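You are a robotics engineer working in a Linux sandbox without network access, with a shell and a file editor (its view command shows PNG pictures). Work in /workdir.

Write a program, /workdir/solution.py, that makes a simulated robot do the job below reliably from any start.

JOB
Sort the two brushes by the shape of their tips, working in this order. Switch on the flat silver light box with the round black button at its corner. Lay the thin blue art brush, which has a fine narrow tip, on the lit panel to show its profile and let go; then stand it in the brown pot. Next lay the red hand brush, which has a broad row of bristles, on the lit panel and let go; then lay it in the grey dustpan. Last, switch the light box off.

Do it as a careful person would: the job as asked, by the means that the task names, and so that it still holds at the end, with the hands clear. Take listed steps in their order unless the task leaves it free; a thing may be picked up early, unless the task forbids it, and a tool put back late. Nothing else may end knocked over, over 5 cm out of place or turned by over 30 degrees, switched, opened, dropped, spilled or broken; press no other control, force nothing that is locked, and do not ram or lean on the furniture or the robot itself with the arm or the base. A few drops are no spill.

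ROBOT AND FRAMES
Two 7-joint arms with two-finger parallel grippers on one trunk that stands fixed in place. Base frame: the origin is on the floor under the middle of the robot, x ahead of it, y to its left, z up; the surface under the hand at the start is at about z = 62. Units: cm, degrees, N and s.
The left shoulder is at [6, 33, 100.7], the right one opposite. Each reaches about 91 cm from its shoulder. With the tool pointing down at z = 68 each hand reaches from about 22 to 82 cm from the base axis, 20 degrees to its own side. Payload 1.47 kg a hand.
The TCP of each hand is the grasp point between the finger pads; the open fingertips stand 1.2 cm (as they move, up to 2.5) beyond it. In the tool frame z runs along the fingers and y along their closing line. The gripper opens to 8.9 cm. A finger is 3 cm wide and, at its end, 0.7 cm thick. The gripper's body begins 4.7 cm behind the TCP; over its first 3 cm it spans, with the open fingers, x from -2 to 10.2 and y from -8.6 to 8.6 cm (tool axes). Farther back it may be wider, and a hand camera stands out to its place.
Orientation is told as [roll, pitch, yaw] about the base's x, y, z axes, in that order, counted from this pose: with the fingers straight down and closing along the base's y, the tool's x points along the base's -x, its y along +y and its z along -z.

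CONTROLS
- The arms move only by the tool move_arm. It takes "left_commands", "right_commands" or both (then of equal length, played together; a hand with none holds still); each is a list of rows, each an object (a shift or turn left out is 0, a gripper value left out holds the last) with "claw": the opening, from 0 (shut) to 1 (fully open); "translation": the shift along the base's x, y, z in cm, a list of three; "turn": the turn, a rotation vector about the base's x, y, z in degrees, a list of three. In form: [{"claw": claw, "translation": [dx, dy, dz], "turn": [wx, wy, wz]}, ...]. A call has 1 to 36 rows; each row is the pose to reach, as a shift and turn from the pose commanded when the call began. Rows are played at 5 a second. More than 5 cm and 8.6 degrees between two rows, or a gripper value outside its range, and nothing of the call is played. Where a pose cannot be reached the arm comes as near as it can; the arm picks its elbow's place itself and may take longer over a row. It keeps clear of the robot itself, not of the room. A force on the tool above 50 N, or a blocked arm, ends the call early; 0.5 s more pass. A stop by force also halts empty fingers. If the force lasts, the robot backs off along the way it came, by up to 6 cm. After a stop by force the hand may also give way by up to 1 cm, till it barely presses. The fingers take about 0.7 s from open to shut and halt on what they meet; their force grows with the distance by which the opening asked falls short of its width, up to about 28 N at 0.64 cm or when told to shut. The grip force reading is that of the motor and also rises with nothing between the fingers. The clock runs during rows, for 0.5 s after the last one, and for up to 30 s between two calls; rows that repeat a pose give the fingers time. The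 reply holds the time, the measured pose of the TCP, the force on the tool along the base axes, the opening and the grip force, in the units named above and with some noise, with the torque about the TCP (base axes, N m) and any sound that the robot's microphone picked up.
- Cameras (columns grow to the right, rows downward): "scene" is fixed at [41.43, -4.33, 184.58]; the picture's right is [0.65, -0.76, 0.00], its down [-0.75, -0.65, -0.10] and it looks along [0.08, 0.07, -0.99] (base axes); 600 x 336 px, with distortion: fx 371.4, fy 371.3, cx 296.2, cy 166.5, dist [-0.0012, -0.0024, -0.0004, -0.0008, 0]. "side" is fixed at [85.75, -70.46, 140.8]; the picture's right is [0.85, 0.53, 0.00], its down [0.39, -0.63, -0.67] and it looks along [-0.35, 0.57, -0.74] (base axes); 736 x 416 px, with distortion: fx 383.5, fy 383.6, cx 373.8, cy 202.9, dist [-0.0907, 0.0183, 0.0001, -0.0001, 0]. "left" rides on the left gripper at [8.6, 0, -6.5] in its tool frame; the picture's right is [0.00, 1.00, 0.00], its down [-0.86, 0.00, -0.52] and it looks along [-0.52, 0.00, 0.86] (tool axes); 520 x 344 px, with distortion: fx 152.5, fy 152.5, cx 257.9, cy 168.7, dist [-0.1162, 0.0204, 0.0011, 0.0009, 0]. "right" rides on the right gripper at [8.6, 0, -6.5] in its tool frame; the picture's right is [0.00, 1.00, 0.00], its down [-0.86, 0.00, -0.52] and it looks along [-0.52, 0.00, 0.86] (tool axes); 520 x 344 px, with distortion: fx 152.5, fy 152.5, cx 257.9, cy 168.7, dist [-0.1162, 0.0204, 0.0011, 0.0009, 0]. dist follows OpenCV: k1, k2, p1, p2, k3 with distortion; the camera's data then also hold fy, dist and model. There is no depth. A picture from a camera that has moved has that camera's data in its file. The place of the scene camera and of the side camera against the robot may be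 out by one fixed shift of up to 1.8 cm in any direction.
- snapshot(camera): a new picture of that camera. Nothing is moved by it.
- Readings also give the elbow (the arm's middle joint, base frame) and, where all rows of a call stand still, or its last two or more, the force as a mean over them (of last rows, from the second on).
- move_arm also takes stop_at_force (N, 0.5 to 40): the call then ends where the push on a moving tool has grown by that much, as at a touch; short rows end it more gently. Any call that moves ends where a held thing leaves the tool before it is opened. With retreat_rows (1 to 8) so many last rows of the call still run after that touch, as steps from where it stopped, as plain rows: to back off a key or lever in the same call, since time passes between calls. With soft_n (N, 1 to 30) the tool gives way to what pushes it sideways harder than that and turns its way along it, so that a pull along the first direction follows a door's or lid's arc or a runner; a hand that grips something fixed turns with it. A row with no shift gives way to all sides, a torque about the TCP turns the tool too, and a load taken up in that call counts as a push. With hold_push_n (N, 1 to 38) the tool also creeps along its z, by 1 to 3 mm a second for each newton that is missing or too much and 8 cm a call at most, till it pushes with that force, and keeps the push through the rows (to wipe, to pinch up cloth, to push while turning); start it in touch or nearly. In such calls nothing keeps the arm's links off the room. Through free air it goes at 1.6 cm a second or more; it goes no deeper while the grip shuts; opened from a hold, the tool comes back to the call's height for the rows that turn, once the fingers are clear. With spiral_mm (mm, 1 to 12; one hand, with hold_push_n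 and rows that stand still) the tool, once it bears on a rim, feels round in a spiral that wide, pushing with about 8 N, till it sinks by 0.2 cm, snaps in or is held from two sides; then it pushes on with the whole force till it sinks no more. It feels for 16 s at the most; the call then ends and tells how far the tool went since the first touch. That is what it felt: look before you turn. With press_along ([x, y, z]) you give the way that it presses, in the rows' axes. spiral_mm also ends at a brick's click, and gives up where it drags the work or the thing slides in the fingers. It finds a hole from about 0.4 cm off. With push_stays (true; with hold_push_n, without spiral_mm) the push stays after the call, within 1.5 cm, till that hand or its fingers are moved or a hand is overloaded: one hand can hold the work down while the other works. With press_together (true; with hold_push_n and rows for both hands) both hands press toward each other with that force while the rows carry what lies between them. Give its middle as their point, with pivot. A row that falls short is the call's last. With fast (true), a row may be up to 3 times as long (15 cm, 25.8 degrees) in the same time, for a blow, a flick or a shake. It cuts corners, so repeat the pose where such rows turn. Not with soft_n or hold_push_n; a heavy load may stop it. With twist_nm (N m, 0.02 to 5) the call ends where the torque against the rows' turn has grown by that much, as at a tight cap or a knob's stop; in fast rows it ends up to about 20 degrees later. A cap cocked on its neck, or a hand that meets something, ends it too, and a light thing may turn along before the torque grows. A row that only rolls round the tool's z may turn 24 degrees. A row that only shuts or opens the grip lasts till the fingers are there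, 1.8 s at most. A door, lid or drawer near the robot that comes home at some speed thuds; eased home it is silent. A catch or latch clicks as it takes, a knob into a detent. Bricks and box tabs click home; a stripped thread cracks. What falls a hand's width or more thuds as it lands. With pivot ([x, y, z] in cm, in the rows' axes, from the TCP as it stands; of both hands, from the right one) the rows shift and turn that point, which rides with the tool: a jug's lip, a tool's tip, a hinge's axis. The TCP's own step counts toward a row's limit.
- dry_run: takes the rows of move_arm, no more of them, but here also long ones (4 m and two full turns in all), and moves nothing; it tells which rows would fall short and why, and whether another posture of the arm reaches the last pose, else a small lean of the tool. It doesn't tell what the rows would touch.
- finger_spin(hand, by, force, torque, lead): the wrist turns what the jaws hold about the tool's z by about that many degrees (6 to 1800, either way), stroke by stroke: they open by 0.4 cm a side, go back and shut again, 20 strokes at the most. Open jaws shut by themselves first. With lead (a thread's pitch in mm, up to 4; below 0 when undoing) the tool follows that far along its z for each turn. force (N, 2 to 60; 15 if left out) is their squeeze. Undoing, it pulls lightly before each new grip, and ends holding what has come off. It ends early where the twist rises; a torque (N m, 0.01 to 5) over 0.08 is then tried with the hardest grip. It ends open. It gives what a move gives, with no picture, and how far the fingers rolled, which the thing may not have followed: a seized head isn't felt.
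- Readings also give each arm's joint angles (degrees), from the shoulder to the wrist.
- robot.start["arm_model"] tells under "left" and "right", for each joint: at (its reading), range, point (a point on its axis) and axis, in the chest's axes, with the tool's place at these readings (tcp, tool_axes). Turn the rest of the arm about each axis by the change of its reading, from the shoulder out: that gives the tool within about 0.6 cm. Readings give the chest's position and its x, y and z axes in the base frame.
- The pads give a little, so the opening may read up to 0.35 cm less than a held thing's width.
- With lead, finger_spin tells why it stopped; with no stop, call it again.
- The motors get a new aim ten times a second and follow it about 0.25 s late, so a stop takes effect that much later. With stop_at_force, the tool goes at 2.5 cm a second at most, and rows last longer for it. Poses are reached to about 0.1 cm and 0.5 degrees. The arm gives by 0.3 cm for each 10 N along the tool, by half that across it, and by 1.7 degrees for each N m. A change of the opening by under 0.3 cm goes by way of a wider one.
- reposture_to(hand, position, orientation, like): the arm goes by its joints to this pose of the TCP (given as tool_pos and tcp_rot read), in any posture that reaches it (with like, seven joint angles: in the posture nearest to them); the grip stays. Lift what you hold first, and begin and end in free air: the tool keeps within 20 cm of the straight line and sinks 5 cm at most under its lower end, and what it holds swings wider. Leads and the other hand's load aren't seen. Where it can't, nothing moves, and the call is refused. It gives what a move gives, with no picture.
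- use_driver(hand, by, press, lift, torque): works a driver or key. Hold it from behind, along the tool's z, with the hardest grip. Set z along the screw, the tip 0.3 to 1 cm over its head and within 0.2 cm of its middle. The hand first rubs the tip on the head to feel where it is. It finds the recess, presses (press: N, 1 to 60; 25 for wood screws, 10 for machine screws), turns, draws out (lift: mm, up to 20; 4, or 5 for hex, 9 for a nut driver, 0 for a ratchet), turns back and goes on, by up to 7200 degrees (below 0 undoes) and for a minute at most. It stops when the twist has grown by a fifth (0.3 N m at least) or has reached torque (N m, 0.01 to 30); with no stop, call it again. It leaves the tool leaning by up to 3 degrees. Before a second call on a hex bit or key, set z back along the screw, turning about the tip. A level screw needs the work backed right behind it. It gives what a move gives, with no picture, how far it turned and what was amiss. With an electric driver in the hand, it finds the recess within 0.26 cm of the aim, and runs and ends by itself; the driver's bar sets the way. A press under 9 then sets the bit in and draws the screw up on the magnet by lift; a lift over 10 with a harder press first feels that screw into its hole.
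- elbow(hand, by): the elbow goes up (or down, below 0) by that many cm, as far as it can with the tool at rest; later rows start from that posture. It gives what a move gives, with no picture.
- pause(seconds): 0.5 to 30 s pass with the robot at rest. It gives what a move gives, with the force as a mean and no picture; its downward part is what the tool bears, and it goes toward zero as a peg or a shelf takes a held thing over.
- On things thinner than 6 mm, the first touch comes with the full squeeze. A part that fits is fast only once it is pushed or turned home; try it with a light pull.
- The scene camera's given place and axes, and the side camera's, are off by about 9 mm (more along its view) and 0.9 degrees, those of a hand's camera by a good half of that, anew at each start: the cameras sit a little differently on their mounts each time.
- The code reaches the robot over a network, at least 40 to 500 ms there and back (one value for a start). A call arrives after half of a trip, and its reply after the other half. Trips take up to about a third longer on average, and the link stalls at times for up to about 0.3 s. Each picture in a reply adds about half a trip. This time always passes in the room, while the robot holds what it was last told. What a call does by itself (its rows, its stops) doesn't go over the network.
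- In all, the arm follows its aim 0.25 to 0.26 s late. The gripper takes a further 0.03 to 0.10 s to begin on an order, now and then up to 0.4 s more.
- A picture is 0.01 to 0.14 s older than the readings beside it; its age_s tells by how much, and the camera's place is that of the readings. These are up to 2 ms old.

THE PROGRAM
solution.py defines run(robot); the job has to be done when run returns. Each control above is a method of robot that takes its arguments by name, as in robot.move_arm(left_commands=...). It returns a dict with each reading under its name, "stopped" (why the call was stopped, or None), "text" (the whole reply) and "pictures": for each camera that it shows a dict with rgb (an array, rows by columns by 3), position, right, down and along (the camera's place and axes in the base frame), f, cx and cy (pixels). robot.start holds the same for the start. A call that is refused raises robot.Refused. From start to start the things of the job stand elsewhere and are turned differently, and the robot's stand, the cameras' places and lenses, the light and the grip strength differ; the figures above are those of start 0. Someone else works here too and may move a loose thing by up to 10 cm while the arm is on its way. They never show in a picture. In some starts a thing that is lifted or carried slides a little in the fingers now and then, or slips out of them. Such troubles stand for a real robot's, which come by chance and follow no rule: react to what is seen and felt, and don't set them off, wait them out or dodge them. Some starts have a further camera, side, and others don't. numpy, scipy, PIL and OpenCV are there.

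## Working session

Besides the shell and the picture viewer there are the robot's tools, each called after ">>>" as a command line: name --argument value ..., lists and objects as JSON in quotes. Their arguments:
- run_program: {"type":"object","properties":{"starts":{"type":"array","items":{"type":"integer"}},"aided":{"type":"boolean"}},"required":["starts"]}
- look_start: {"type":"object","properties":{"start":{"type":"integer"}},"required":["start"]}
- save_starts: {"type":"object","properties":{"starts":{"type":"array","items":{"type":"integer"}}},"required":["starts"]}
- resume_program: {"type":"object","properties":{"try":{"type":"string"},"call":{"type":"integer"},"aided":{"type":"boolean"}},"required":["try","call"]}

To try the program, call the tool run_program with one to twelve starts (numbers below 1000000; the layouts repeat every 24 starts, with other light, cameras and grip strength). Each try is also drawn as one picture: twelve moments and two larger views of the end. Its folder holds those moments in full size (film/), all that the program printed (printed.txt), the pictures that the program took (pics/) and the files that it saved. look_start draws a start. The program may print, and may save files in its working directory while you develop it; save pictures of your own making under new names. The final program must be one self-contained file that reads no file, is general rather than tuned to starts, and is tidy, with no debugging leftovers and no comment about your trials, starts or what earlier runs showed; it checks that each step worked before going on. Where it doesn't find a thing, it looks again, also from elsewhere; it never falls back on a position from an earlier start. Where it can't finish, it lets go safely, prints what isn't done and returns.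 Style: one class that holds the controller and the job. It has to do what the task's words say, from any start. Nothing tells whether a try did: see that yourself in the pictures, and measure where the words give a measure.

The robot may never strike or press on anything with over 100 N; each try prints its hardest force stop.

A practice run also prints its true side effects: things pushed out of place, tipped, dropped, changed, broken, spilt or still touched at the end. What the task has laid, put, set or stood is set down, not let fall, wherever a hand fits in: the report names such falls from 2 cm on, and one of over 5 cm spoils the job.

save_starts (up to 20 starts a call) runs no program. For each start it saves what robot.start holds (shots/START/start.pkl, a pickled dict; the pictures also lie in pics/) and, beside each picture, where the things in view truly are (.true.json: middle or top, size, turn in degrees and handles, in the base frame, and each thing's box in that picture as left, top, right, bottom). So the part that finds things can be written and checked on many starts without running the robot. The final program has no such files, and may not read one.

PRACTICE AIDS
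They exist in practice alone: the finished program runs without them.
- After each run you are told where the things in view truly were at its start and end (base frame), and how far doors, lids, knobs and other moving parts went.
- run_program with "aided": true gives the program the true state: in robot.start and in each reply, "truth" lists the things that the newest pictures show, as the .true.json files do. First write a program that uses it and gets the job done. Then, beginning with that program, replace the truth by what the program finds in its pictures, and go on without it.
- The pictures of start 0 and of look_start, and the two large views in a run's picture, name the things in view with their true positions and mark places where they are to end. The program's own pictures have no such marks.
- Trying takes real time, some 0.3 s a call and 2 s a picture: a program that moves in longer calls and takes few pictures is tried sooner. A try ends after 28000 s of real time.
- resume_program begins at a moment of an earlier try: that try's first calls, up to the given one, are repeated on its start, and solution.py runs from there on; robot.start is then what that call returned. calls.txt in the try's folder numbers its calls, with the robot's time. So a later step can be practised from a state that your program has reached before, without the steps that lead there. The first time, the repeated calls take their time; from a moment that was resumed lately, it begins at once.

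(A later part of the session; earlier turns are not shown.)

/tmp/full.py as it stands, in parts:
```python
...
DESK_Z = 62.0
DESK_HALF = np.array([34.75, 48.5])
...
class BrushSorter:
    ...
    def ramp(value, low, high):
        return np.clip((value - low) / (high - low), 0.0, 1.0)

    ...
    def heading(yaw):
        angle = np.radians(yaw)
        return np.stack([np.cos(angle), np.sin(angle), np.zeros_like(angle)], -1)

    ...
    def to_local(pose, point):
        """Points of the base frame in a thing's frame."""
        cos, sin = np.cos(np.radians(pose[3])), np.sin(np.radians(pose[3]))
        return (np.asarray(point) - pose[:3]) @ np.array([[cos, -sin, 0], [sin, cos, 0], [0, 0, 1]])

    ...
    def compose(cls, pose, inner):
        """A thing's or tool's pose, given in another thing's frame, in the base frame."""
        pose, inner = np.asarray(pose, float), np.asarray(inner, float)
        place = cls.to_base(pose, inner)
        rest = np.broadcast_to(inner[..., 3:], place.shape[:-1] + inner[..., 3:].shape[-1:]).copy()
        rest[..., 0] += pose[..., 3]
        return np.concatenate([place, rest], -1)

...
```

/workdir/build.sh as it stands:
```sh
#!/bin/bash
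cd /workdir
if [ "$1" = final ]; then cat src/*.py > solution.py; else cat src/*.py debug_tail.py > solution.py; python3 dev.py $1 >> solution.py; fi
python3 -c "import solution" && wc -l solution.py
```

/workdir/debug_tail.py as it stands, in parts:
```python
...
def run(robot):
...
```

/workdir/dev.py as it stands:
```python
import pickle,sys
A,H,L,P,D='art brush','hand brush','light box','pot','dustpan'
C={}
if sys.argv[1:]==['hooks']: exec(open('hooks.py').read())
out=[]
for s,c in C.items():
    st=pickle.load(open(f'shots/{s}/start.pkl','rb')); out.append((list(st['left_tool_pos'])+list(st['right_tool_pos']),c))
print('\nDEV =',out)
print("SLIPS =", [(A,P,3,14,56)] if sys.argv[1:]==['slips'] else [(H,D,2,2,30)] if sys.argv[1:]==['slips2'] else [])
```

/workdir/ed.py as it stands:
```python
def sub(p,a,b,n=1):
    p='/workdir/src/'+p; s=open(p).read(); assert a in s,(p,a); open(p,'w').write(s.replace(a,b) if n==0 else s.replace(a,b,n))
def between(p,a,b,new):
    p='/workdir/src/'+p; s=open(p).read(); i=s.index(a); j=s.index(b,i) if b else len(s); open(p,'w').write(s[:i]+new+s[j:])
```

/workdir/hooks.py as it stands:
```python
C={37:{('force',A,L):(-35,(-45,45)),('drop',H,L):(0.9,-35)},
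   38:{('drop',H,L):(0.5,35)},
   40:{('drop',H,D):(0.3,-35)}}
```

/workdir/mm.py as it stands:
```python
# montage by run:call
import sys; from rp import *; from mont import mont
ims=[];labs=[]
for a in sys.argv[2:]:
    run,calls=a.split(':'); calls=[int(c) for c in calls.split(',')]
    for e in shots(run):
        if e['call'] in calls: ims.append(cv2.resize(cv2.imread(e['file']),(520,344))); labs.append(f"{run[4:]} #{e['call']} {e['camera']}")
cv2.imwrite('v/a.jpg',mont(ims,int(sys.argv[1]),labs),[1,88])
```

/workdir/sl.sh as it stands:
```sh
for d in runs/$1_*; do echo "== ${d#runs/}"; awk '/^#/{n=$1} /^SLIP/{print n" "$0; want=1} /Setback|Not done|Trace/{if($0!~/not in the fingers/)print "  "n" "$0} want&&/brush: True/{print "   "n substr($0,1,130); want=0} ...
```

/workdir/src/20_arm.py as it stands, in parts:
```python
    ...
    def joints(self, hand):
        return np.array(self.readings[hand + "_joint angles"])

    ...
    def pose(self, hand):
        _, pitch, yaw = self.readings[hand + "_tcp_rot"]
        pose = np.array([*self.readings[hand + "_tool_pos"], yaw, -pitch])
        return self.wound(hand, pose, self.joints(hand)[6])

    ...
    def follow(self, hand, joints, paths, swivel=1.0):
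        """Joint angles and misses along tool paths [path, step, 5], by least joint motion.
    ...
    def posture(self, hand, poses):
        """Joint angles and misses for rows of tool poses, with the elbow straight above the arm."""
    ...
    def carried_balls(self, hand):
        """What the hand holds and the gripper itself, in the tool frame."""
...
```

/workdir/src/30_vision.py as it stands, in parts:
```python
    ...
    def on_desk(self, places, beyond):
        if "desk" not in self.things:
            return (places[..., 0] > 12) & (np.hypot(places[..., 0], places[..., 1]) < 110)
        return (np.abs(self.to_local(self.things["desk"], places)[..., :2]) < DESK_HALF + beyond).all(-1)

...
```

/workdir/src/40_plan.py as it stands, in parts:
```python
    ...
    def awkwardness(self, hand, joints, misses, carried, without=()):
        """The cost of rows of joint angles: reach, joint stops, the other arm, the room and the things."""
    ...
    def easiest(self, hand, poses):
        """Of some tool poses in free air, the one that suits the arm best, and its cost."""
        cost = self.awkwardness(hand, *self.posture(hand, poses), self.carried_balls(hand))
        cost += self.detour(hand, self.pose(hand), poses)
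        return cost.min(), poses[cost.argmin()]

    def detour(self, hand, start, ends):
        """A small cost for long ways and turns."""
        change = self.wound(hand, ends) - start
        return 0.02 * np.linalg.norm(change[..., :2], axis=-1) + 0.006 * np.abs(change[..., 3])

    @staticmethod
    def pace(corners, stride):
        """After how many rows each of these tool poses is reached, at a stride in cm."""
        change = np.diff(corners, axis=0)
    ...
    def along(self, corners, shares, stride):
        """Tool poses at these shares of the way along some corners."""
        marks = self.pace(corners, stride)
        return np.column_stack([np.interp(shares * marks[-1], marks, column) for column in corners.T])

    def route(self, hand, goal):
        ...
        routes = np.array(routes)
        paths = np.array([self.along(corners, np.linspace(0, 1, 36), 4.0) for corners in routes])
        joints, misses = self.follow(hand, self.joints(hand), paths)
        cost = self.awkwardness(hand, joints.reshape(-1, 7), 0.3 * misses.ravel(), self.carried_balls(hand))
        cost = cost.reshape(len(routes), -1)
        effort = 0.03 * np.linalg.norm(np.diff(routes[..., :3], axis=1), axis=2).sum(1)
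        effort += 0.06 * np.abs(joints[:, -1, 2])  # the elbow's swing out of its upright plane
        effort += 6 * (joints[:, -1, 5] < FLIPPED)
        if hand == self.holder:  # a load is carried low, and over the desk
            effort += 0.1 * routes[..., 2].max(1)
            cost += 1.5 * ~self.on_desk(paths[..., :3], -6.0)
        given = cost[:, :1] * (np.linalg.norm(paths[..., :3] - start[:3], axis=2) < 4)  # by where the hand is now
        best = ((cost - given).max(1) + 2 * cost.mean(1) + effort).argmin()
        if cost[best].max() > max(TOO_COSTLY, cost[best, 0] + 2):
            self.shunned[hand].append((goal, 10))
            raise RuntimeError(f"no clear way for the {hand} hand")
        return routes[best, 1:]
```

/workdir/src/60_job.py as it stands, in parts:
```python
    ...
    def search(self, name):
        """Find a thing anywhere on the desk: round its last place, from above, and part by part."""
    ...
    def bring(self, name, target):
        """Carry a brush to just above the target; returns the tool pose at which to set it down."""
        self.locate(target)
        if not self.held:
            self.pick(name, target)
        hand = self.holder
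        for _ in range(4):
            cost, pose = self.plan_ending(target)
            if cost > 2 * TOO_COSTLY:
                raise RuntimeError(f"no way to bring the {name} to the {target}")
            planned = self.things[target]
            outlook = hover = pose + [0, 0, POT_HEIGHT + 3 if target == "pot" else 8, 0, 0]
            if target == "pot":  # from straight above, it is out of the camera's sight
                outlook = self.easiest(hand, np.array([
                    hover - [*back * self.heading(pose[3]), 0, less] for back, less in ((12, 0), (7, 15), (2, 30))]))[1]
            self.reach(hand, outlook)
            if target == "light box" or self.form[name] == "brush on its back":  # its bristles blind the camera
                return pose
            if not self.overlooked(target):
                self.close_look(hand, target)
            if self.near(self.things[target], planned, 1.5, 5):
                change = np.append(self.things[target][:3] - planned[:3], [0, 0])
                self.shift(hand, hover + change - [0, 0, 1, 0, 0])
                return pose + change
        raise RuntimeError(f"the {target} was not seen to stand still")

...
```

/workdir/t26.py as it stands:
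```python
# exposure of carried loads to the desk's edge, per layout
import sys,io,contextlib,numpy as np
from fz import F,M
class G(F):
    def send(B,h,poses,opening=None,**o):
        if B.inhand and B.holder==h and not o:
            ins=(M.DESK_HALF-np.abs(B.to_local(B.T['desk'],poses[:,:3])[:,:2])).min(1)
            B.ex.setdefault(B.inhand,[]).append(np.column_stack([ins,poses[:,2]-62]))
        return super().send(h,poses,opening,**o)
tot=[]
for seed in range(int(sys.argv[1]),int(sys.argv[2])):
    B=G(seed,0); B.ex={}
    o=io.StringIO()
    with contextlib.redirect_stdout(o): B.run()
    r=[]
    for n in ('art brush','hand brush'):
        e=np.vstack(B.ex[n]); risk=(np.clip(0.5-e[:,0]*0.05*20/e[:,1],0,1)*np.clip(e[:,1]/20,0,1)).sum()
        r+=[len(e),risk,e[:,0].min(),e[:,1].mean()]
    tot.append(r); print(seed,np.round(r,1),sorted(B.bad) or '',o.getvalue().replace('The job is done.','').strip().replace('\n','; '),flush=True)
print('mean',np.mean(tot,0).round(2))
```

```bash
cd /workdir && python3 - <<'E'
from ed import sub
sub('40_plan.py','''        """Of some tool poses in free air, the one that suits the arm best, and its cost."""
        cost = self.awkwardness(hand, *self.posture(hand, poses), self.carried_balls(hand))
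        cost += self.detour(hand, self.pose(hand), poses)
        return cost.min(), poses[cost.argmin()]
''','''        """Of some tool poses in free air, the one that suits the arm best, and its cost."""
        cost = self.awkwardness(hand, *self.posture(hand, poses), self.carried_balls(hand))
        cost += self.detour(hand, self.pose(hand), poses) + self.exposure(hand, poses)
        return cost.min(), poses[cost.argmin()]

    def exposure(self, hand, poses):
        """The cost of carrying a load high, or near the desk's edge."""
        if hand != self.holder:
            return 0.0
        height = poses[..., 2] - DESK_Z
        inside = (DESK_HALF - np.abs(self.to_local(self.things["desk"], poses[..., :3])[..., :2])).min(-1)
        return 0.05 * height + 3 * self.ramp(height / 2 - inside, 0, 12)
''')
sub('40_plan.py','''        if hand == self.holder:  # a load is carried low, and over the desk
            effort += 0.1 * routes[..., 2].max(1)
            cost += 1.5 * ~self.on_desk(paths[..., :3], -6.0)
''','''        cost += self.exposure(hand, paths)
''')
sub('60_job.py','''                outlook = self.easiest(hand, np.array([
                    hover - [*back * self.heading(pose[3]), 0, less] for back, less in ((12, 0), (7, 15), (2, 30))]))[1]
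''','''                steps = [(-back, aside, 0, 0, hover[4] - less)
                         for back, less in ((12, 0), (7, 15), (2, 30)) for aside in (0, -7, 7)]
                outlook = self.easiest(hand, self.compose(hover, steps))[1]
''')
E
(OMP_NUM_THREADS=1 python3 t26.py 0 12 > e1.txt & OMP_NUM_THREADS=1 python3 t26.py 12 24 > e2.txt; wait); cat e1.txt e2.txt | cut -c1-200
```

```text
0 [62.   3.6  3.  13.6 55.   0.   7.6 12.9]  
1 [68.   2.  -0.8 13.5 54.   0.   8.4 13.1]  
2 [68.   2.6  2.5 15.  55.   0.   8.2 12.7]  
3 [77.   0.8  2.9 15.1 53.   0.   8.6 13.2]  
4 [77.   0.3  5.9 14.2 53.   0.   7.9 13. ]  
5 [70.   2.7  2.2 14.4 70.   0.   7.2 13.4]  
6 [64.   1.2  5.5 14.5 51.   0.  10.7 12.9]  
7 [86.   5.2  3.4 14.8 55.   0.   8.1 13.2]  
8 [83.   0.   5.7 18.1 60.   0.1  4.9 13. ]  
9 [77.   2.9  0.  16.6 53.   0.   8.4 12.7]  
10 [92.   4.2  2.2 18.5 53.   0.   7.9 13.2]  
11 [60.   3.5  1.8 14.2 55.   0.   8.  13.2]  
mean [73.7  2.4  2.9 15.2 55.6  0.   8.  13. ]
12 [61.   2.1  2.1 14.5 58.   0.   7.3 13.1]  
13 [77.   2.8  0.9 14.7 51.   0.  12.9 12.6]  
14 [75.   1.   3.8 15.1 63.   0.1  4.3 12.8]  
15 [69.   2.8 -1.1 14.9 58.   0.   8.7 13.1]  
16 [93.   1.1  2.4 18.2 55.   0.3  3.7 12.5]  
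17 [59.   2.5  6.5 14.3 54.   0.1  4.5 12.8] ['arms@50 -0.2 r travel<approach [38. 28. 82. 31. 56.] [ 45.  33. 110.  28.  -0.] balls (np.int64(19), np.int64(11), np.int64(0))', 'arms@51 -0.0 r travel<
18 [63.   3.3  2.2 15.  54.   0.   7.3 13.1]  
19 [79.   4.1 -0.6 13.4 53.   0.   7.7 12.8]  
20 [77.   0.6  4.7 14.4 55.   0.  10.  12.5]  
21 [82.   2.7  4.5 18.2 58.   0.   9.5 13. ]  
22 [61.   0.8  2.2 14.5 74.   0.   8.4 13.4]  
23 [99.   1.4  4.7 19.2 55.   0.   7.6 13.2]  
mean [74.6  2.1  2.7 15.5 57.3  0.1  7.7 12.9]
```

```bash
cd /workdir && python3 - <<'E'
from ed import sub
sub('40_plan.py','''        """The cost of carrying a load high, or near the desk's edge."""
        if hand != self.holder:
            return 0.0
''','''        """The cost of carrying a load high, or near the desk's edge."""
''')
sub('40_plan.py','''        return 0.05 * height + 3 * self.ramp(height / 2 - inside, 0, 12)
''','''        return (hand == self.holder) * (0.05 * height + 3 * self.ramp(height / 2 - inside, 0, 12))
''')
sub('40_plan.py','''        cost += self.exposure(hand, paths)
''','''        effort += 4 * self.exposure(hand, paths).mean(1)
''')
E
(OMP_NUM_THREADS=1 python3 t26.py 0 12 > e1.txt & OMP_NUM_THREADS=1 python3 t26.py 12 24 > e2.txt; wait); cat e1.txt e2.txt | cut -c1-100; cat > t27.py <<'E'
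import sys,io,contextlib,numpy as np
from fz import F,M
class G(F):
    def route(B,h,goal):
        r=super().route(h,goal)
        if B.held=='art brush' and goal[2]>80:
            path=B.along(np.vstack([B.pose(h),r]),np.linspace(0,1,36),4.0); q,m=B.follow(h,B.joints(h),path[None])
            c=B.awkwardness(h,q[0],0.3*m[0],B.carried_balls(h))
            print(B.seed,'pot',B.T['pot'][:2].round(),'from',B.pose(h).round(),'via',r[1].round(),'to',goal.round(),'cost',c.max().round(1),file=sys.stderr)
        return r
for seed in map(int,sys.argv[1:]):
    B=G(seed,0); B.seed=seed
    with contextlib.redirect_stdout(io.StringIO()): B.run()
E
OMP_NUM_THREADS=1 python3 t27.py 0 5 7 10 11 18 19 21
```

```text
0 [62.   3.6  3.  13.6 55.   0.   7.6 12.9]  
1 [68.   2.  -0.8 13.5 55.   0.   8.4 12.9]  
2 [68.   2.6  2.5 15.  55.   0.   8.2 12.7]  
3 [77.   1.   2.9 15.1 54.   0.   8.6 13. ]  
4 [77.   0.3  5.9 14.2 53.   0.   7.9 13. ]  
5 [70.   2.8  2.2 14.4 70.   0.   7.2 13.4]  
6 [64.   1.2  5.5 14.5 51.   0.  10.7 12.9]  
7 [79.   4.9  3.4 14.3 56.   0.   8.1 13. ]  
8 [73.   0.   5.7 14.8 60.   0.1  4.9 13. ]  
9 [81.   3.1  0.  14.3 53.   0.   8.4 12.7]  
10 [92.   4.2  2.2 18.5 54.   0.   7.9 13. ]  
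11 [60.   3.5  1.8 14.2 56.   0.   8.  13. ]  
mean [72.6  2.4  2.9 14.7 56.   0.   8.  13. ]
12 [61.   2.1  2.1 14.5 57.   0.   7.3 13.2]  
13 [77.   2.8  0.9 14.7 52.   0.  12.9 12.5]  
14 [75.   1.   3.8 15.1 60.   0.1  4.3 12.6]  
15 [69.   2.8 -1.1 14.8 58.   0.   8.7 13.1]  
16 [79.   1.7  2.4 14.9 55.   0.3  3.7 12.5]  
17 [60.   2.5  6.5 14.1 54.   0.1  4.5 12.8] ['arms@49 -0.2 r travel<approach [38. 28. 82. 31. 56.] 
18 [64.   3.4  2.2 15.  54.   0.   7.3 13.1]  
19 [79.   4.4 -0.6 14.4 54.   0.   7.7 12.5]  
20 [77.   0.6  4.7 14.4 55.   0.  10.  12.5]  
21 [82.   2.7  4.5 18.2 58.   0.   9.5 13. ]  
22 [61.   0.8  2.2 14.5 74.   0.   8.4 13.4]  
23 [76.   1.4  4.7 15.1 56.   0.   7.6 13. ]  
mean [71.7  2.2  2.7 15.  57.2  0.1  7.7 12.8]0 pot [39. 53.] from [ 66.   8.  71. 120. -22.] via [ 45.  25.  79. 112.  17.] to [ 42.  41.  87. 105.  56.] cost 0.4
5 pot [42. 41.] from [ 65.  11.  71. 270. -22.] via [ 46.   4.  79. 195.  17.] to [ 48.  31.  87. 121.  56.] cost 0.5
7 pot [42. 39.] from [ 65.   1.  71. -90. -22.] via [ 64.  -2.  79. -22.   9.] to [42. 29. 87. 45. 41.] cost 0.9
10 pot [42. 53.] from [ 64.  11.  71. 271. -22.] via [ 52.  19.  87. 195.  17.] to [ 48.  43.  87. 120.  56.] cost 1.3
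11 pot [41. 54.] from [ 70.   8.  71. 121. -22.] via [ 50.  26.  79. 120.  17.] to [ 47.  44.  87. 120.  56.] cost 0.2
18 pot [46. 39.] from [ 74.   2.  71. 134. -22.] via [ 56.  17.  80. 120.  17.] to [ 56.  31.  89. 106.  56.] cost 0.7
19 pot [52. 45.] from [ 67.   3.  71. 105. -22.] via [53. 11. 79. 89. 17.] to [49. 34. 87. 74. 56.] cost 0.9
21 pot [43. 45.] from [ 60.   5.  71. 270. -22.] via [ 47.  12.  87. 180.  17.] to [43. 33. 87. 89. 56.] cost 0.7
```

```bash
cd /workdir && sed -i 's/(A,P,3,14,56)/(A,P,3,10,36)/' dev.py && ./build.sh slips && tail -1 solution.py
```

```text
1497 solution.py
SLIPS = [('art brush', 'pot', 3, 10, 36)]
```

>>> run_program --starts '[0,7,10,11,18,19,21,23]' --aided true

```text
start 0: the program ran to its end; ended at 265 s after 105 calls; force stops 0; side effects: none; picture: runs/033_start0/film.png
truly, at the start (base frame, cm): light box power button middle [53.0, -6.5, 64.2], slid to -0.0 (shut 0.0, open 0.2); art brush middle [46.4, 25.3, 62.5], turned 81.0 degrees; light box top top [67.9, 10.0, 64.2], turned -90.0 degrees; brush water pot middle [38.5, 52.8, 66.2], turned -123.0 degrees; hand brush middle [41.0, 3.1, 65.9], turned -90.0 degrees; dustpan middle [58.5, -30.3, 65.2], turned -13.0 degrees; light box middle [67.0, 10.0, 63.1], turned -90.0 degrees; paper blending stump middle [61.0, 43.0, 62.7], turned -90.0 degrees
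truly, at the end (base frame, cm): light box power button middle [53.0, -6.5, 64.2], slid to -0.0 (shut 0.0, open 0.2); art brush middle [39.1, 56.5, 71.8], turned 83.0 degrees; light box top top [67.9, 10.0, 64.2], turned -90.0 degrees; brush water pot middle [38.5, 52.8, 66.2], turned -123.0 degrees; hand brush middle [64.3, -27.4, 66.3], turned -124.0 degrees; dustpan middle [58.5, -30.3, 65.2], turned -13.0 degrees
truly, parts that move: light box power button slides from 0 (shut) to 2 (open) mm: -0 at the start, -0 to 1.4 on the way, -0 at the end; top plan chest drawer slides from 0 (shut) to 613 (open) mm: 0 at the start, 0 to 0 on the way, 0 at the end; second plan chest drawer slides from 0 (shut) to 613 (open) mm: 0 at the start, 0 to 0 on the way, 0 at the end; third plan chest drawer slides from 0 (shut) to 613 (open) mm: 0 at the start, 0 to 0 on the way, 0 at the end; desk lamp switch slides from 0 (shut) to 2 (open) mm: -0 at the start, -0 to -0 on the way, -0 at the end

start 7: the program ran to its end; ended at 475 s after 176 calls; force stops 0; side effects: none; picture: runs/033_start7/film.png
truly, at the start (base frame, cm): light box power button middle [58.0, -11.5, 64.2], slid to -0.0 (shut 0.0, open 0.2); art brush middle [44.1, 23.6, 62.5], turned 47.0 degrees; light box top top [72.9, 5.0, 64.2], turned -90.0 degrees; brush water pot middle [41.9, 38.5, 66.2], turned -84.0 degrees; hand brush middle [46.0, -1.9, 65.9], turned -90.0 degrees; dustpan middle [73.1, -35.6, 65.2], turned -2.0 degrees
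truly, at the end (base frame, cm): light box power button middle [58.0, -11.5, 64.2], slid to -0.0 (shut 0.0, open 0.2); art brush middle [44.4, 41.4, 71.8], turned 50.0 degrees; light box top top [72.9, 5.0, 64.2], turned -90.0 degrees; brush water pot middle [41.9, 38.5, 66.2], turned -84.0 degrees; hand brush middle [78.1, -31.9, 66.3], turned -113.0 degrees; dustpan middle [73.1, -35.6, 65.2], turned -2.0 degrees
truly, parts that move: light box power button slides from 0 (shut) to 2 (open) mm: -0 at the start, -0 to 1.3 on the way, -0 at the end; top plan chest drawer slides from 0 (shut) to 613 (open) mm: 0 at the start, 0 to 0 on the way, 0 at the end; second plan chest drawer slides from 0 (shut) to 613 (open) mm: 0 at the start, 0 to 0 on the way, 0 at the end; third plan chest drawer slides from 0 (shut) to 613 (open) mm: 0 at the start, 0 to 0 on the way, 0 at the end; desk lamp switch slides from 0 (shut) to 2 (open) mm: -0 at the start, -0 to -0 on the way, -0 at the end; fourth plan chest drawer slides from 0 (shut) to 613 (open) mm: 0 at the start, 0 to 0 on the way, 0 at the end

start 10: the program ran to its end; ended at 323 s after 148 calls; force stops 0; side effects: brush was dropped, not set down; picture: runs/033_start10/film.png
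truly, at the start (base frame, cm): art brush middle [40.6, 29.9, 62.5], turned -87.0 degrees; light box top top [72.9, 10.0, 64.2], turned -90.0 degrees; brush water pot middle [41.9, 52.7, 66.2], turned 157.0 degrees; hand brush middle [46.0, 3.1, 65.9], turned -90.0 degrees; dustpan middle [64.2, -27.0, 65.2], turned 0.0 degrees; paper blending stump middle [66.0, 43.0, 62.7], turned -90.0 degrees
truly, at the end (base frame, cm): light box power button middle [58.0, -6.5, 64.2], slid to -0.0 (shut 0.0, open 0.2); art brush middle [12.5, 16.6, 4.9], turned -6.0 degrees; light box top top [72.9, 10.0, 64.2], turned -90.0 degrees; brush water pot middle [41.9, 52.7, 66.2], turned 157.0 degrees; hand brush middle [46.0, 3.1, 65.9], turned -90.0 degrees; dustpan middle [64.2, -27.0, 65.2], turned 0.0 degrees
truly, parts that move: top plan chest drawer slides from 0 (shut) to 613 (open) mm: 0 at the start, 0 to 0 on the way, 0 at the end; second plan chest drawer slides from 0 (shut) to 613 (open) mm: 0 at the start, 0 to 0 on the way, 0 at the end; light box power button slides from 0 (shut) to 2 (open) mm: -0 at the start, -0 to 1.3 on the way, -0 at the end; third plan chest drawer slides from 0 (shut) to 613 (open) mm: 0 at the start, 0 to 0 on the way, 0 at the end; fourth plan chest drawer slides from 0 (shut) to 613 (open) mm: 0 at the start, 0 to 0 on the way, 0 at the end; desk lamp switch slides from 0 (shut) to 2 (open) mm: -0 at the start, -0 to -0 on the way, -0 at the end

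start 11: the program ran to its end; ended at 253 s after 103 calls; force stops 0; side effects: none; picture: runs/033_start11/film.png
truly, at the start (base frame, cm): light box power button middle [58.0, -6.5, 64.2], slid to -0.0 (shut 0.0, open 0.2); art brush middle [51.7, 15.5, 62.5], turned 87.0 degrees; light box top top [72.9, 10.0, 64.2], turned -90.0 degrees; brush water pot middle [41.4, 53.3, 66.2], turned -18.0 degrees; hand brush middle [46.0, 3.1, 65.9], turned -90.0 degrees; dustpan middle [61.6, -30.8, 65.2], turned -3.0 degrees
truly, at the end (base frame, cm): light box power button middle [58.0, -6.5, 64.2], slid to -0.0 (shut 0.0, open 0.2); art brush middle [41.7, 57.0, 71.8], turned 86.0 degrees; light box top top [72.9, 10.0, 64.2], turned -90.0 degrees; brush water pot middle [41.4, 53.3, 66.2], turned -18.0 degrees; hand brush middle [67.2, -27.4, 66.3], turned -113.0 degrees; dustpan middle [61.6, -30.8, 65.2], turned -3.0 degrees; cotton rag middle [38.5, -66.4, 80.3], its own corners [[26.5, -55.3, 80.3], [27.0, -76.9, 80.4], [48.9, -76.6, 80.3], [48.5, -55.1, 80.5]], 100% lying open
truly, parts that move: light box power button slides from 0 (shut) to 2 (open) mm: -0 at the start, -0 to 1.4 on the way, -0 at the end; top plan chest drawer slides from 0 (shut) to 613 (open) mm: 0 at the start, 0 to 0 on the way, 0 at the end; second plan chest drawer slides from 0 (shut) to 613 (open) mm: 0 at the start, 0 to 0 on the way, 0 at the end; third plan chest drawer slides from 0 (shut) to 613 (open) mm: 0 at the start, 0 to 0 on the way, 0 at the end; desk lamp switch slides from 0 (shut) to 2 (open) mm: -0 at the start, -0 to -0 on the way, -0 at the end

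start 18: the program ran to its end; ended at 499 s after 179 calls; force stops 0; side effects: brush was dropped, not set down; picture: runs/033_start18/film.png
truly, at the start (base frame, cm): light box power button middle [63.0, -16.5, 64.2], slid to -0.0 (shut 0.0, open 0.2); art brush middle [44.8, 5.4, 62.5], turned 87.0 degrees; light box top top [77.9, 0.0, 64.2], turned -90.0 degrees; brush water pot middle [46.4, 39.3, 66.2], turned 12.0 degrees; hand brush middle [51.0, -6.9, 65.9], turned -90.0 degrees; dustpan middle [69.2, -37.0, 65.2], turned 0.0 degrees
truly, at the end (base frame, cm): light box power button middle [63.0, -16.5, 64.2], slid to -0.0 (shut 0.0, open 0.2); art brush middle [45.9, 43.1, 71.8], turned 103.0 degrees; light box top top [77.9, 0.0, 64.2], turned -90.0 degrees; brush water pot middle [46.4, 39.3, 66.2], turned 12.0 degrees; hand brush middle [74.6, -34.0, 66.3], turned -110.0 degrees; dustpan middle [69.2, -37.0, 65.2], turned 0.0 degrees
truly, parts that move: light box power button slides from 0 (shut) to 2 (open) mm: -0 at the start, -0 to 1.3 on the way, -0 at the end; top plan chest drawer slides from 0 (shut) to 613 (open) mm: 0 at the start, 0 to 0 on the way, 0 at the end; second plan chest drawer slides from 0 (shut) to 613 (open) mm: 0 at the start, 0 to 0 on the way, 0 at the end; third plan chest drawer slides from 0 (shut) to 613 (open) mm: 0 at the start, 0 to 0 on the way, 0 at the end; desk lamp switch slides from 0 (shut) to 2 (open) mm: -0 at the start, -0 to -0 on the way, -0 at the end; fourth plan chest drawer slides from 0 (shut) to 613 (open) mm: 0 at the start, 0 to 0 on the way, 0 at the end

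start 19: the program ran to its end; ended at 358 s after 149 calls; force stops 0; side effects: brush on the floor; picture: runs/033_start19/film.png
truly, at the start (base frame, cm): light box power button middle [58.0, -11.5, 64.2], slid to -0.0 (shut 0.0, open 0.2); art brush middle [38.4, 9.2, 62.5], turned -85.0 degrees; light box top top [72.9, 5.0, 64.2], turned -90.0 degrees; brush water pot middle [52.1, 45.0, 66.2], turned 29.0 degrees; hand brush middle [46.0, -1.9, 65.9], turned -90.0 degrees; dustpan middle [78.8, -34.6, 65.2], turned 166.0 degrees; light box middle [72.0, 5.0, 63.1], turned -90.0 degrees; paper blending stump middle [66.0, 38.0, 62.7], turned -90.0 degrees; desk lamp middle [80.5, 35.0, 84.8], turned -65.0 degrees; top plan chest drawer middle [65.5, 2.0, 53.2], slid to 0.0 (shut 0.0, open 61.3)
truly, at the end (base frame, cm): art brush middle [86.9, 55.0, 0.4], turned 180.0 degrees; light box top top [72.9, 5.0, 64.2], turned -90.0 degrees; brush water pot middle [52.1, 45.0, 66.2], turned 29.0 degrees; hand brush middle [46.0, -1.9, 65.9], turned -90.0 degrees; dustpan middle [78.8, -34.6, 65.2], turned 166.0 degrees
truly, parts that move: light box power button slides from 0 (shut) to 2 (open) mm: -0 at the start, -0 to 1.4 on the way, -0 at the end; top plan chest drawer slides from 0 (shut) to 613 (open) mm: 0 at the start, 0 to 0 on the way, 0 at the end; second plan chest drawer slides from 0 (shut) to 613 (open) mm: 0 at the start, 0 to 0 on the way, 0 at the end; third plan chest drawer slides from 0 (shut) to 613 (open) mm: 0 at the start, 0 to 0 on the way, 0 at the end; desk lamp switch slides from 0 (shut) to 2 (open) mm: -0 at the start, -0 to -0 on the way, -0 at the end

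start 21: the program ran to its end; ended at 268 s after 109 calls; force stops 0; side effects: none; picture: runs/033_start21/film.png
truly, at the start (base frame, cm): light box power button middle [53.0, -11.5, 64.2], slid to -0.0 (shut 0.0, open 0.2); art brush middle [38.0, 20.0, 62.5], turned -90.0 degrees; light box top top [67.9, 5.0, 64.2], turned -90.0 degrees; brush water pot middle [43.1, 45.0, 66.2], turned 151.0 degrees; hand brush middle [46.9, 12.7, 65.9], turned -93.0 degrees; dustpan middle [49.6, -37.4, 65.2], turned 179.0 degrees; paper blending stump middle [61.0, 38.0, 62.7], turned -90.0 degrees; desk lamp middle [75.5, 35.0, 84.8], turned -65.0 degrees; light box middle [67.0, 5.0, 63.1], turned -90.0 degrees; top plan chest drawer middle [60.5, 2.0, 53.2], slid to 0.0 (shut 0.0, open 61.3)
truly, at the end (base frame, cm): light box power button middle [53.0, -11.5, 64.2], slid to -0.0 (shut 0.0, open 0.2); art brush middle [45.3, 50.5, 72.7], turned 70.0 degrees; light box top top [67.9, 5.0, 64.2], turned -90.0 degrees; brush water pot middle [43.1, 45.0, 66.2], turned 151.0 degrees; hand brush middle [44.9, -33.8, 66.3], turned -70.0 degrees; dustpan middle [49.6, -37.4, 65.2], turned 179.0 degrees
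truly, parts that move: light box power button slides from 0 (shut) to 2 (open) mm: -0 at the start, -0 to 1.4 on the way, -0 at the end; top plan chest drawer slides from 0 (shut) to 613 (open) mm: 0 at the start, 0 to 0 on the way, 0 at the end; second plan chest drawer slides from 0 (shut) to 613 (open) mm: 0 at the start, 0 to 0 on the way, 0 at the end; third plan chest drawer slides from 0 (shut) to 613 (open) mm: 0 at the start, 0 to 0 on the way, 0 at the end; fourth plan chest drawer slides from 0 (shut) to 613 (open) mm: 0 at the start, 0 to 0 on the way, 0 at the end; desk lamp switch slides from 0 (shut) to 2 (open) mm: -0 at the start, -0 to -0 on the way, -0 at the end

start 23: the program ran to its end; ended at 504 s after 189 calls; force stops 0; side effects: brush was dropped, not set down; picture: runs/033_start23/film.png
truly, at the start (base frame, cm): light box power button middle [58.0, -6.5, 64.2], slid to -0.0 (shut 0.0, open 0.2); art brush middle [43.0, 25.0, 62.5], turned -90.0 degrees; light box top top [72.9, 10.0, 64.2], turned -90.0 degrees; brush water pot middle [45.9, 52.1, 66.2], turned 82.0 degrees; hand brush middle [46.0, 3.1, 65.9], turned -90.0 degrees; dustpan middle [63.2, -32.4, 65.2], turned 1.0 degrees
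truly, at the end (base frame, cm): light box power button middle [58.0, -6.5, 64.2], slid to -0.0 (shut 0.0, open 0.2); art brush middle [46.4, 55.9, 71.8], turned 80.0 degrees; light box top top [72.9, 10.0, 64.2], turned -90.0 degrees; brush water pot middle [45.9, 52.1, 66.2], turned 82.0 degrees; hand brush middle [68.4, -28.5, 66.3], turned -109.0 degrees; dustpan middle [63.2, -32.4, 65.2], turned 1.0 degrees
truly, parts that move: light box power button slides from 0 (shut) to 2 (open) mm: -0 at the start, -0 to 1.3 on the way, -0 at the end; top plan chest drawer slides from 0 (shut) to 613 (open) mm: 0 at the start, 0 to 0 on the way, 0 at the end; second plan chest drawer slides from 0 (shut) to 613 (open) mm: 0 at the start, 0 to 0 on the way, 0 at the end; third plan chest drawer slides from 0 (shut) to 613 (open) mm: 0 at the start, 0 to 0 on the way, 0 at the end; fourth plan chest drawer slides from 0 (shut) to 613 (open) mm: 0 at the start, 0 to 0 on the way, 0 at the end; desk lamp switch slides from 0 (shut) to 2 (open) mm: -0 at the start, -0 to -0 on the way, -0 at the end
```

```bash
cd /workdir && ./sl.sh 033 | cut -c1-150
```

```text
== 033_start0
#47 SLIP at [48.  34.7 80.4 90.3 23.2] edge 13.2 pot [38.5 53.4] w 0.02
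   #50   art brush: True [47.8 36.  62.  90.8]  d1.1 sc [(0.59, 1.0), 0] err [0.2 0.6] -0 tilt 0
#63 SLIP at [38.6 54.2 86.1 90.  56. ] edge 3.8 pot [38.6 53.6] w 0.0
   #66   art brush: True [38.7 53.  62.  82.2] standing brush d1.0 sc [0, (0.67, 1.0)] err [-0.4 -3.5] -1 tilt 58
== 033_start10
#44 SLIP at [ 48.   13.4  80.5 157.5  23.7] edge 9.4 pot [41.8 52.7] w 0.0
  #65 Setback: the art brush was not found
   #143   hand brush: True [ 46.1   2.7  62.  270. ]  d1.0 sc [(0.99, 1.0)] err [ 0.1 -0.4] 0 tilt 0
  #148 Not done: stand the art brush in the pot; lay the hand brush on the lit panel; lay the hand brush in the dustpan
== 033_start11
#63 SLIP at [41.4 54.2 86.1 90.  56. ] edge 2.6 pot [41.4 53.5] w 0.0
   #66   art brush: True [ 41.4  53.7  62.  274.9] standing brush d1.0 sc [0, (0.81, 1.0)] err [-0.3 -3.3] -171 tilt 55
== 033_start18
#43 SLIP at [ 56.   29.6  88.3 105.2  54.7] edge 13.5 pot [46.4 39. ] w 0.0
   #45   art brush: True [ 54.4  36.6  62.  108.2]  d1.3 sc [(0.25, 1.0), 0] err [ 0.6 -0.8] 0 tilt 54
#72 SLIP at [  55.6    1.3   79.  -176.9   13. ] edge 12.8 pot [46.4 39. ] w 0.01
   #75   art brush: True [59.6 -0.7 64.2 16.1]  d0.8 sc [(0.81, 1.0), 0] err [-1.   0.3] 179 tilt 88
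#99 SLIP at [  51.2   22.6   87.1 -268.6   49.5] edge 8.6 pot [46.4 39. ] w 0.01
   #104   art brush: True [52.6 30.9 62.  84.1]  d1.0 sc [(0.6, 1.0), 0] err [0.1 0. ] -1 tilt 177
== 033_start19
#45 SLIP at [50.6 37.2 86.6 76.  38.8] edge 12.4 pot [52.  45.1] w 0.0
  #66 Setback: the art brush was not found
  #149 Not done: stand the art brush in the pot; lay the hand brush on the lit panel; lay the hand brush in the dustpan
== 033_start21
#50 SLIP at [ 48.7  11.7  87.1 130.6  33.7] edge 14.9 pot [42.6 45. ] w 0.0
   #52   art brush: True [ 38.7  10.1  62.  100.2]  d1.2 sc [(0.58, 1.0), 0] err [0.1 0.2] 0 tilt 90
#66 SLIP at [43.8 45.4 87.6 75.  56. ] edge 9.7 pot [43.4 45.1] w 0.0
   #69   art brush: True [ 43.3  47.2  62.  266.5] standing brush d1.1 sc [(0.74, 1.0), (0.83, 1.0)] err [-2.  -3.3] -164 tilt 87
== 033_start23
#44 SLIP at [ 52.   16.9  87.1 220.4  -6.2] edge 13.4 pot [46.1 52.4] w 0.0
   #46   art brush: True [ 51.5  17.3  62.  254.7]  d1.1 sc [(0.51, 1.0), 0] err [-0.1 -0.2] -1 tilt 36
#70 SLIP at [ 45.9  35.2  85.7 105.4  49.3] edge 7.5 pot [46.1 52.4] w 0.03
   #73   art brush: True [ 40.7  44.5  62.  116. ]  d1.2 sc [(0.66, 1.0), 0] err [0.1 0.3] 1 tilt 144
#96 SLIP at [46.1 49.6 86.4 90.1 56. ] edge 7.9 pot [46.1 52.6] w 0.0
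   #99   art brush: True [ 45.9  37.9  62.  266.4]  d0.7 sc [(0.9, 1.0), 0] err [-0.  -0.6] -179 tilt 118
  #111 Setback: the pot is no longer where it was
== 033_start7
#42 SLIP at [ 63.8  -2.3  78.6 -25.4   7.8] edge 26.0 pot [42.1 38.6] w 0.0
   #44   art brush: True [ 63.9  -2.4  64.2 331.5]  d0.9 sc [(0.96, 1.0), 0] err [-0.2 -0. ] -1 tilt 0
#69 SLIP at [49.9 18.2 84.3 21.3 30.1] edge 12.2 pot [42.1 38.6] w 0.0
   #71   art brush: True [ 52.3  21.8  62.  205.9]  d1.2 sc [(0.66, 1.0), 0] err [-0.4 -0.5] 180 tilt 150
  #75 Setback: no way to take the art brush
#102 SLIP at [58.7  4.7 80.9 -7.7 16.7] edge 20.9 pot [41.7 38.7] w 0.0
   #105   art brush: True [ 56.1   4.6  64.2 170.3]  d0.8 sc [(0.79, 1.0), 0] err [-3.5  0.5] 179 tilt 162
```

```bash
cd /workdir && sed -n '/^#107 /,/^#122 /p' runs/033_start23/printed.txt | cut -c1-150 | grep -v "dustpan\|hand brush"; echo; sed -n '/^#71 /,/^#84 /p' runs/033_start7/printed.txt | cut -c1-150 | grep -v "dustpan\|hand brush"; grep -h -A8 "plan_ending \['pot'\]" runs/033_*/printed.txt | grep "   pot:" | cut -c1-100
```

```text
#107 move l t274 p[45.87, 36.02, 64.85] r[0.0, 22.0, -93.9] F[0.6, 0.6, 2.7] w0.68 q[16, 35, -15, 135, -53, 17, 141] 
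#108 move l t276 p[45.86, 35.9, 68.8] r[0.0, 22.0, -93.9] F[0.2, 0.4, -0.1] w0.68 q[14, 27, -12, 138, -49, 22, 135] 
   plan_ending ['pot'] -> (np.float64(1.8741651985438046), array([46.1, 53.3, 75.6, 90. , 56. ]))  (0.0s)
#109 move l t280 p[41.51, 30.69, 77.92] r[0.1, -16.8, 178.2] F[0.3, -0.6, 0.3] w0.68 q[-31, 13, 35, 137, -9, 50, 8] 
#110 move l t284 p[46.04, 41.14, 87.08] r[0.3, -56.1, 89.8] F[0.1, 0.0, 0.2] w0.68 q[-21, 12, 37, 134, -63, 77, -35] 
#111 snap left
   in hand: off [ 2.4 -0.1 -3.3] tilt 108
   pot: False [46.1 52.6 62.   0. ]  dinf sc [0] 
Setback: the pot is no longer where it was
   plan_ending ['light box'] -> (np.float64(2.8347317113202273), array([ 72.3,   5. ,  67.1, 134.8, -22. ]))  (0.5s)
#112 elbo l t287 p[46.05, 41.13, 87.07] r[0.3, -56.1, 89.9] F[-0.4, 0.3, -0.1] w0.68 q[-21, 12, 37, 133, -63, 77, -35] 
#113 move l t292 p[50.23, 22.97, 87.06] r[-0.2, -1.0, 121.7] F[0.7, -0.4, -0.3] w0.68 q[-41, 8, 55, 128, -10, 48, -38] 
#114 move l t296 p[72.23, 4.84, 75.1] r[-0.1, 22.2, 134.9] F[-0.1, -0.5, -0.1] w0.68 q[6, 55, 20, 82, -13, 26, -19] 
#115 move l t301 p[72.33, 4.91, 67.07] r[-0.1, 22.2, 134.9] F[0.0, 1.3, 0.1] w0.68 q[8, 66, 18, 76, -14, 20, -20] stopped in row 21 (left hand): the f
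   set_down [] -> -0.037853698148310855  (0.0s)
#116 move l t303 p[72.21, 4.88, 67.09] r[-0.1, 22.1, 134.9] F[-0.2, 0.3, 0.4] w3.12 q[8, 66, 18, 77, -14, 20, -20] 
#117 move l t305 p[68.81, 8.0, 78.25] r[-0.1, 22.2, 134.9] F[-0.5, 0.9, 0.1] w3.12 q[0, 45, 23, 96, -12, 22, -21] 
#118 snap left
   pot: False [46.1 52.6 62.   0. ]  dinf sc [0] 
   art brush: True [ 74.5   3.1  64.2 316.3]  d0.6 sc [(0.98, 1.0), 0] err [0.3 0.1] 2 tilt 126
   panel_has_moved [] -> False  (0.0s)
#119 elbo l t307 p[68.87, 7.93, 78.23] r[0.0, 22.2, 134.8] F[-0.1, -0.2, 0.4] w3.12 q[7, 43, 15, 96, 1, 22, -29] 
#120 move l t312 p[46.03, 40.52, 84.02] r[0.1, -20.3, 90.0] F[-0.2, -0.2, 0.8] w8.89 q[-6, 0, 3, 141, -31, 42, -69] 
#121 snap left
   pot: True [46.1 52.5 62.   0. ]  d1.0 sc [(0.72, 1.0)] err [0.2 0.4] -0 tilt 0
   plan_grasp ['art brush', 'pot'] -> (np.float64(100.88060166189712), 'left', array([ -1.9,   0. ,   2.9, 180. , -22. ]), 0)  (0.3s)
   plan_grasp ['art brush', 'light box'] -> (np.float64(6.353241736705652), 'left', array([ -1.5,   0. ,   2.8, 180. , -11. ]), 0)  (1.6s)
   plan_grasp ['art brush', 'light box'] -> (np.float64(6.353241736705652), 'left', array([ -1.5,   0. ,   2.8, 180. , -11. ]), 0)  (1.5s)
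#122 move l t320 p[71.65, 5.54, 78.87] r[0.0, 10.7, 135.9] F[0.3, 0.3, 0.3] w3.04 q[16, 53, 9, 70, -4, 47, -21] 

#71 snap right
   art brush: True [ 52.3  21.8  62.  205.9]  d1.2 sc [(0.66, 1.0), 0] err [-0.4 -0.5] 180 tilt 150
   plan_grasp ['art brush', 'pot'] -> (np.float64(1.967013144368034), 'left', array([  1.4,   0. ,   2.9,   0. , -22. ]), 0)  (0.6s)
   plan_grasp ['art brush', 'pot'] -> (np.float64(1.967013144368034), 'left', array([  1.4,   0. ,   2.9,   0. , -22. ]), 0)  (0.6s)
#72 move r t192 p[44.94, -32.87, 109.65] r[-0.1, -0.1, -27.6] F[1.0, -0.6, 0.7] w8.89 q[27, -19, -22, 113, -7, 84, -146] 
#73 move l t196 p[50.31, 18.55, 92.75] r[0.3, 10.7, 116.9] F[-0.7, -0.2, 0.1] w3.12 q[3, -3, 12, 129, 12, 47, -56] 
#74 move l t200 p[46.87, 19.34, 75.96] r[-0.1, 21.8, -154.4] F[-0.2, -0.1, 0.4] w3.12 q[18, 14, 0, 143, -64, 17, 105] 
#75 snap left
   pot: True [42.5 37.9 62.   0. ]  d0.8 sc [(0.75, 1.0)] err [ 0.6 -0.6] 0 tilt 0
   art brush: True [53.3 22.8 62.  26.2]  d0.6 sc [(0.93, 1.0), 0] err [0.6 0.5] 0 tilt 150
   plan_grasp ['art brush', 'pot'] -> (np.float64(99.87555901047529), 'left', array([ -3.5,  -0. ,   2.6, 180. ,   0. ]), 0)  (0.4s)
Setback: no way to take the art brush
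#76 move l t206 p[53.2, 18.83, 83.93] r[0.1, 0.0, 89.8] F[-0.4, -0.2, -0.6] w8.88 q[10, 14, 7, 122, -2, 44, -72] 
#77 snap left
   art brush: True [53.1 23.4 62.  29.8]  d0.9 sc [(0.84, 1.0), 0] err [0.4 1.1] 4 tilt 150
   plan_grasp ['art brush', 'pot'] -> (np.float64(99.85132665846085), 'left', array([ -3.5,  -0. ,   2.6, 180. ,   0. ]), 0)  (0.4s)
   plan_grasp ['art brush', 'light box'] -> (np.float64(3.2180053075156074), 'left', array([ -3.5,  -0. ,   2.6, 180. ,   0. ]), 0)  (2.6s)
   plan_grasp ['art brush', 'light box'] -> (np.float64(3.2180053075156074), 'left', array([ -3.5,  -0. ,   2.6, 180. ,   0. ]), 0)  (2.5s)
#78 move l t217 p[49.94, 21.7, 76.57] r[0.2, -0.4, -150.3] F[0.3, -0.5, 0.1] w3.03 q[18, 18, -4, 132, 3, 30, 42] 
#79 snap left
   pot: True [41.7 38.7 62.   0. ]  d0.8 sc [(0.76, 1.0)] err [-0.2  0.2] 0 tilt 0
   art brush: True [52.8 22.4 62.  25.2]  d0.6 sc [(0.83, 1.0), 0] err [0.1 0.1] -1 tilt 150
#80 move l t220 p[49.58, 20.96, 73.55] r[0.3, -0.2, -154.8] F[-0.1, -0.1, 0.3] w3.03 q[18, 22, -2, 132, 3, 25, 38] 
#81 move l t226 p[49.55, 21.03, 64.5] r[0.2, -0.2, -154.8] F[0.6, 0.5, 0.5] w3.03 q[17, 38, -1, 129, 4, 14, 37] stopped in row 23 (left hand): the for
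#82 snap left
   between_fingers ['left', 'art brush'] -> True  (0.0s)
#83 move l t228 p[49.53, 20.95, 64.53] r[0.2, -0.2, -154.8] F[-0.2, -0.2, 1.1] w0.68 q[17, 38, -1, 129, 4, 14, 38] 
#84 move l t230 p[49.55, 20.88, 68.46] r[0.2, -0.2, -154.8] F[-0.2, 1.2, 0.1] w0.68 q[18, 31, -2, 131, 4, 18, 38] 
   pot: True [38.6 53.6 62.   0. ]  d0.9 sc [(0.74, 1.0)] err [0.1 0.8] 0 tilt 0
   pot: True [41.4 53.5 62.   0. ]  d0.9 sc [(0.72, 1.0)] err [-0.   0.2] 0 tilt 0
   pot: True [46.7 38.6 62.   0. ]  d0.9 sc [(0.67, 1.0)] err [ 0.3 -0.7] -0 tilt 0
   pot: True [43.4 45.1 62.   0. ]  d0.9 sc [(0.75, 1.0)] err [0.3 0.1] -0 tilt 0
   pot: True [46.1 52.6 62.   0. ]  d1.5 sc [(0.65, 0.84)] err [0.2 0.5] -0 tilt 0
   pot: False [46.1 52.6 62.   0. ]  dinf sc [0] 
   pot: True [42.4 38.7 62.   0. ]  d0.9 sc [(0.78, 1.0)] err [0.5 0.2] 0 tilt 0
```

```bash
cd /workdir && python3 - <<'E'
import glob,re,collections,numpy as np
D=collections.defaultdict(list)
for f in sorted(glob.glob('runs/02[3-9]_*/printed.txt')+glob.glob('runs/03*/printed.txt')):
    g=None; L=open(f).read().splitlines()
    for i,l in enumerate(L):
        m=re.search(r"plan_grasp \['art brush', '(\w+).*array\(\[([^\]]*)\]",l)
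        if m: g=[float(x) for x in m[2].split(',')]; t=m[1]
        if "between_fingers" in l and 'art brush' in l and 'True' in l:
            w=float(re.search(r' w([\d.]+)',L[i+1])[1])
            along=g[0]+2.5*np.sin(np.radians(g[4]))*(1 if g[3]==0 else -1)
            D[(t,round(along*2)/2,g[3],g[4])].append(w)
for k in sorted(D): print(k,len(D[k]),sorted(D[k]) if len(D[k])<12 else (sorted(D[k])[:4],max(D[k])))
E
python3 mm.py 3 033_start23:99,102,106,111 033_start7:71,75; grep -n "snap" runs/033_start23/printed.txt | sed -n '28,45p' | tr '\n' ' '; sed -n '/^#99 /,/^#107 /p' runs/033_start23/printed.txt | grep "art brush" | cut -c1-140
```

```text
('light', -6.5, 0.0, 0.0) 1 [0.57]
('light', -6.5, 0.0, 11.0) 4 [0.43, 0.43, 0.44, 0.47]
('light', -6.5, 180.0, -22.0) 1 [0.54]
('light', -6.5, 180.0, 0.0) 1 [0.6]
('light', -6.5, 180.0, 20.0) 1 [0.6]
('light', -3.5, 0.0, -11.0) 1 [0.74]
('light', -3.5, 0.0, 0.0) 1 [0.72]
('light', -3.5, 0.0, 11.0) 1 [0.59]
('light', -3.5, 180.0, -22.0) 1 [0.59]
('light', -3.5, 180.0, -11.0) 1 [0.62]
('light', -3.5, 180.0, 0.0) 2 [0.68, 0.74]
('light', -3.5, 180.0, 11.0) 1 [0.71]
('light', -1.0, 0.0, -22.0) 3 [0.83, 0.84, 0.85]
('light', -1.0, 0.0, -11.0) 4 [0.8, 0.8, 0.84, 0.85]
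('light', -1.0, 0.0, 0.0) 5 [0.81, 0.83, 0.84, 0.85, 0.86]
('light', -1.0, 180.0, -22.0) 1 [0.72]
('light', -1.0, 180.0, -11.0) 3 [0.76, 0.77, 0.83]
('light', -1.0, 180.0, 0.0) 7 [0.78, 0.82, 0.83, 0.84, 0.85, 0.86, 0.87]
('light', -1.0, 180.0, 11.0) 1 [0.86]
('light', -1.0, 180.0, 20.0) 7 [0.83, 0.84, 0.84, 0.84, 0.85, 0.87, 0.87]
('light', 0.5, 0.0, -22.0) 7 [0.9, 0.91, 0.91, 0.92, 0.92, 0.93, 0.94]
('light', 0.5, 0.0, -11.0) 8 [0.9, 0.9, 0.91, 0.91, 0.92, 0.92, 0.93, 0.94]
('light', 0.5, 0.0, 0.0) 4 [0.89, 0.89, 0.92, 0.92]
('light', 0.5, 180.0, -22.0) 1 [0.78]
('light', 0.5, 180.0, 0.0) 1 [0.94]
('light', 0.5, 180.0, 11.0) 1 [0.92]
('light', 0.5, 180.0, 20.0) 8 [0.84, 0.86, 0.87, 0.89, 0.89, 0.92, 0.93, 0.94]
('light', 2.0, 0.0, -22.0) 2 [0.91, 0.92]
('light', 2.0, 0.0, 0.0) 3 [0.88, 0.9, 0.91]
('light', 2.0, 180.0, 0.0) 3 [0.83, 0.89, 0.9]
('light', 2.0, 180.0, 20.0) 4 [0.85, 0.91, 0.92, 0.95]
('light', 5.5, 0.0, -22.0) 2 [0.67, 0.7]
('light', 5.5, 0.0, -11.0) 1 [0.72]
('light', 5.5, 180.0, 20.0) 5 [0.66, 0.68, 0.69, 0.7, 0.7]
('pot', 0.5, 0.0, -35.0) 4 [0.91, 0.93, 0.93, 0.96]
('pot', 0.5, 0.0, -22.0) 72 ([0.0, 0.0, 0.68, 0.84], 0.95)
('pot', 2.0, 0.0, -48.0) 1 [0.87]
('pot', 2.0, 0.0, -35.0) 3 [0.86, 0.88, 0.9]
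('pot', 2.0, 0.0, -22.0) 33 ([0.85, 0.85, 0.86, 0.86], 0.94)
183:#94 snap left 194:#99 snap left 201:#103 snap left 208:#106 snap left 215:#111 snap left 229:#118 snap left 237:#121 snap left 243:#123 snap left 250:#126 snap left 261:#134 snap left 271:#138 snap left 278:#141 snap left 288:#148 snap left 292:#151 snap left 300:#154 snap left 306:#157 snap left 318:#165 snap left 328:#169 snap right    art brush: True [ 45.9  37.9  62.  266.4]  d0.7 sc [(0.9, 1.0), 0] err [-0.  -0.6] -179 tilt 118
   plan_grasp ['art brush', 'pot'] -> (np.float64(2.5443491660631814), 'left', array([  1.4,   0. ,   2.9,   0. , -22. ]), 0)  (0.5s)
   plan_grasp ['art brush', 'pot'] -> (np.float64(2.5443491660631814), 'left', array([  1.4,   0. ,   2.9,   0. , -22. ]), 0)  (0.6s)
   art brush: True [ 45.9  37.6  62.  266.1]  d0.6 sc [(0.96, 1.0), 0] err [-0.  -0.9] -179 tilt 118
   between_fingers ['left', 'art brush'] -> True  (0.0s)
```

```bash
cd /workdir && python3 mm.py 3 033_start23:99,103,106,111 033_start7:71,75
```

```text
(no output)
```

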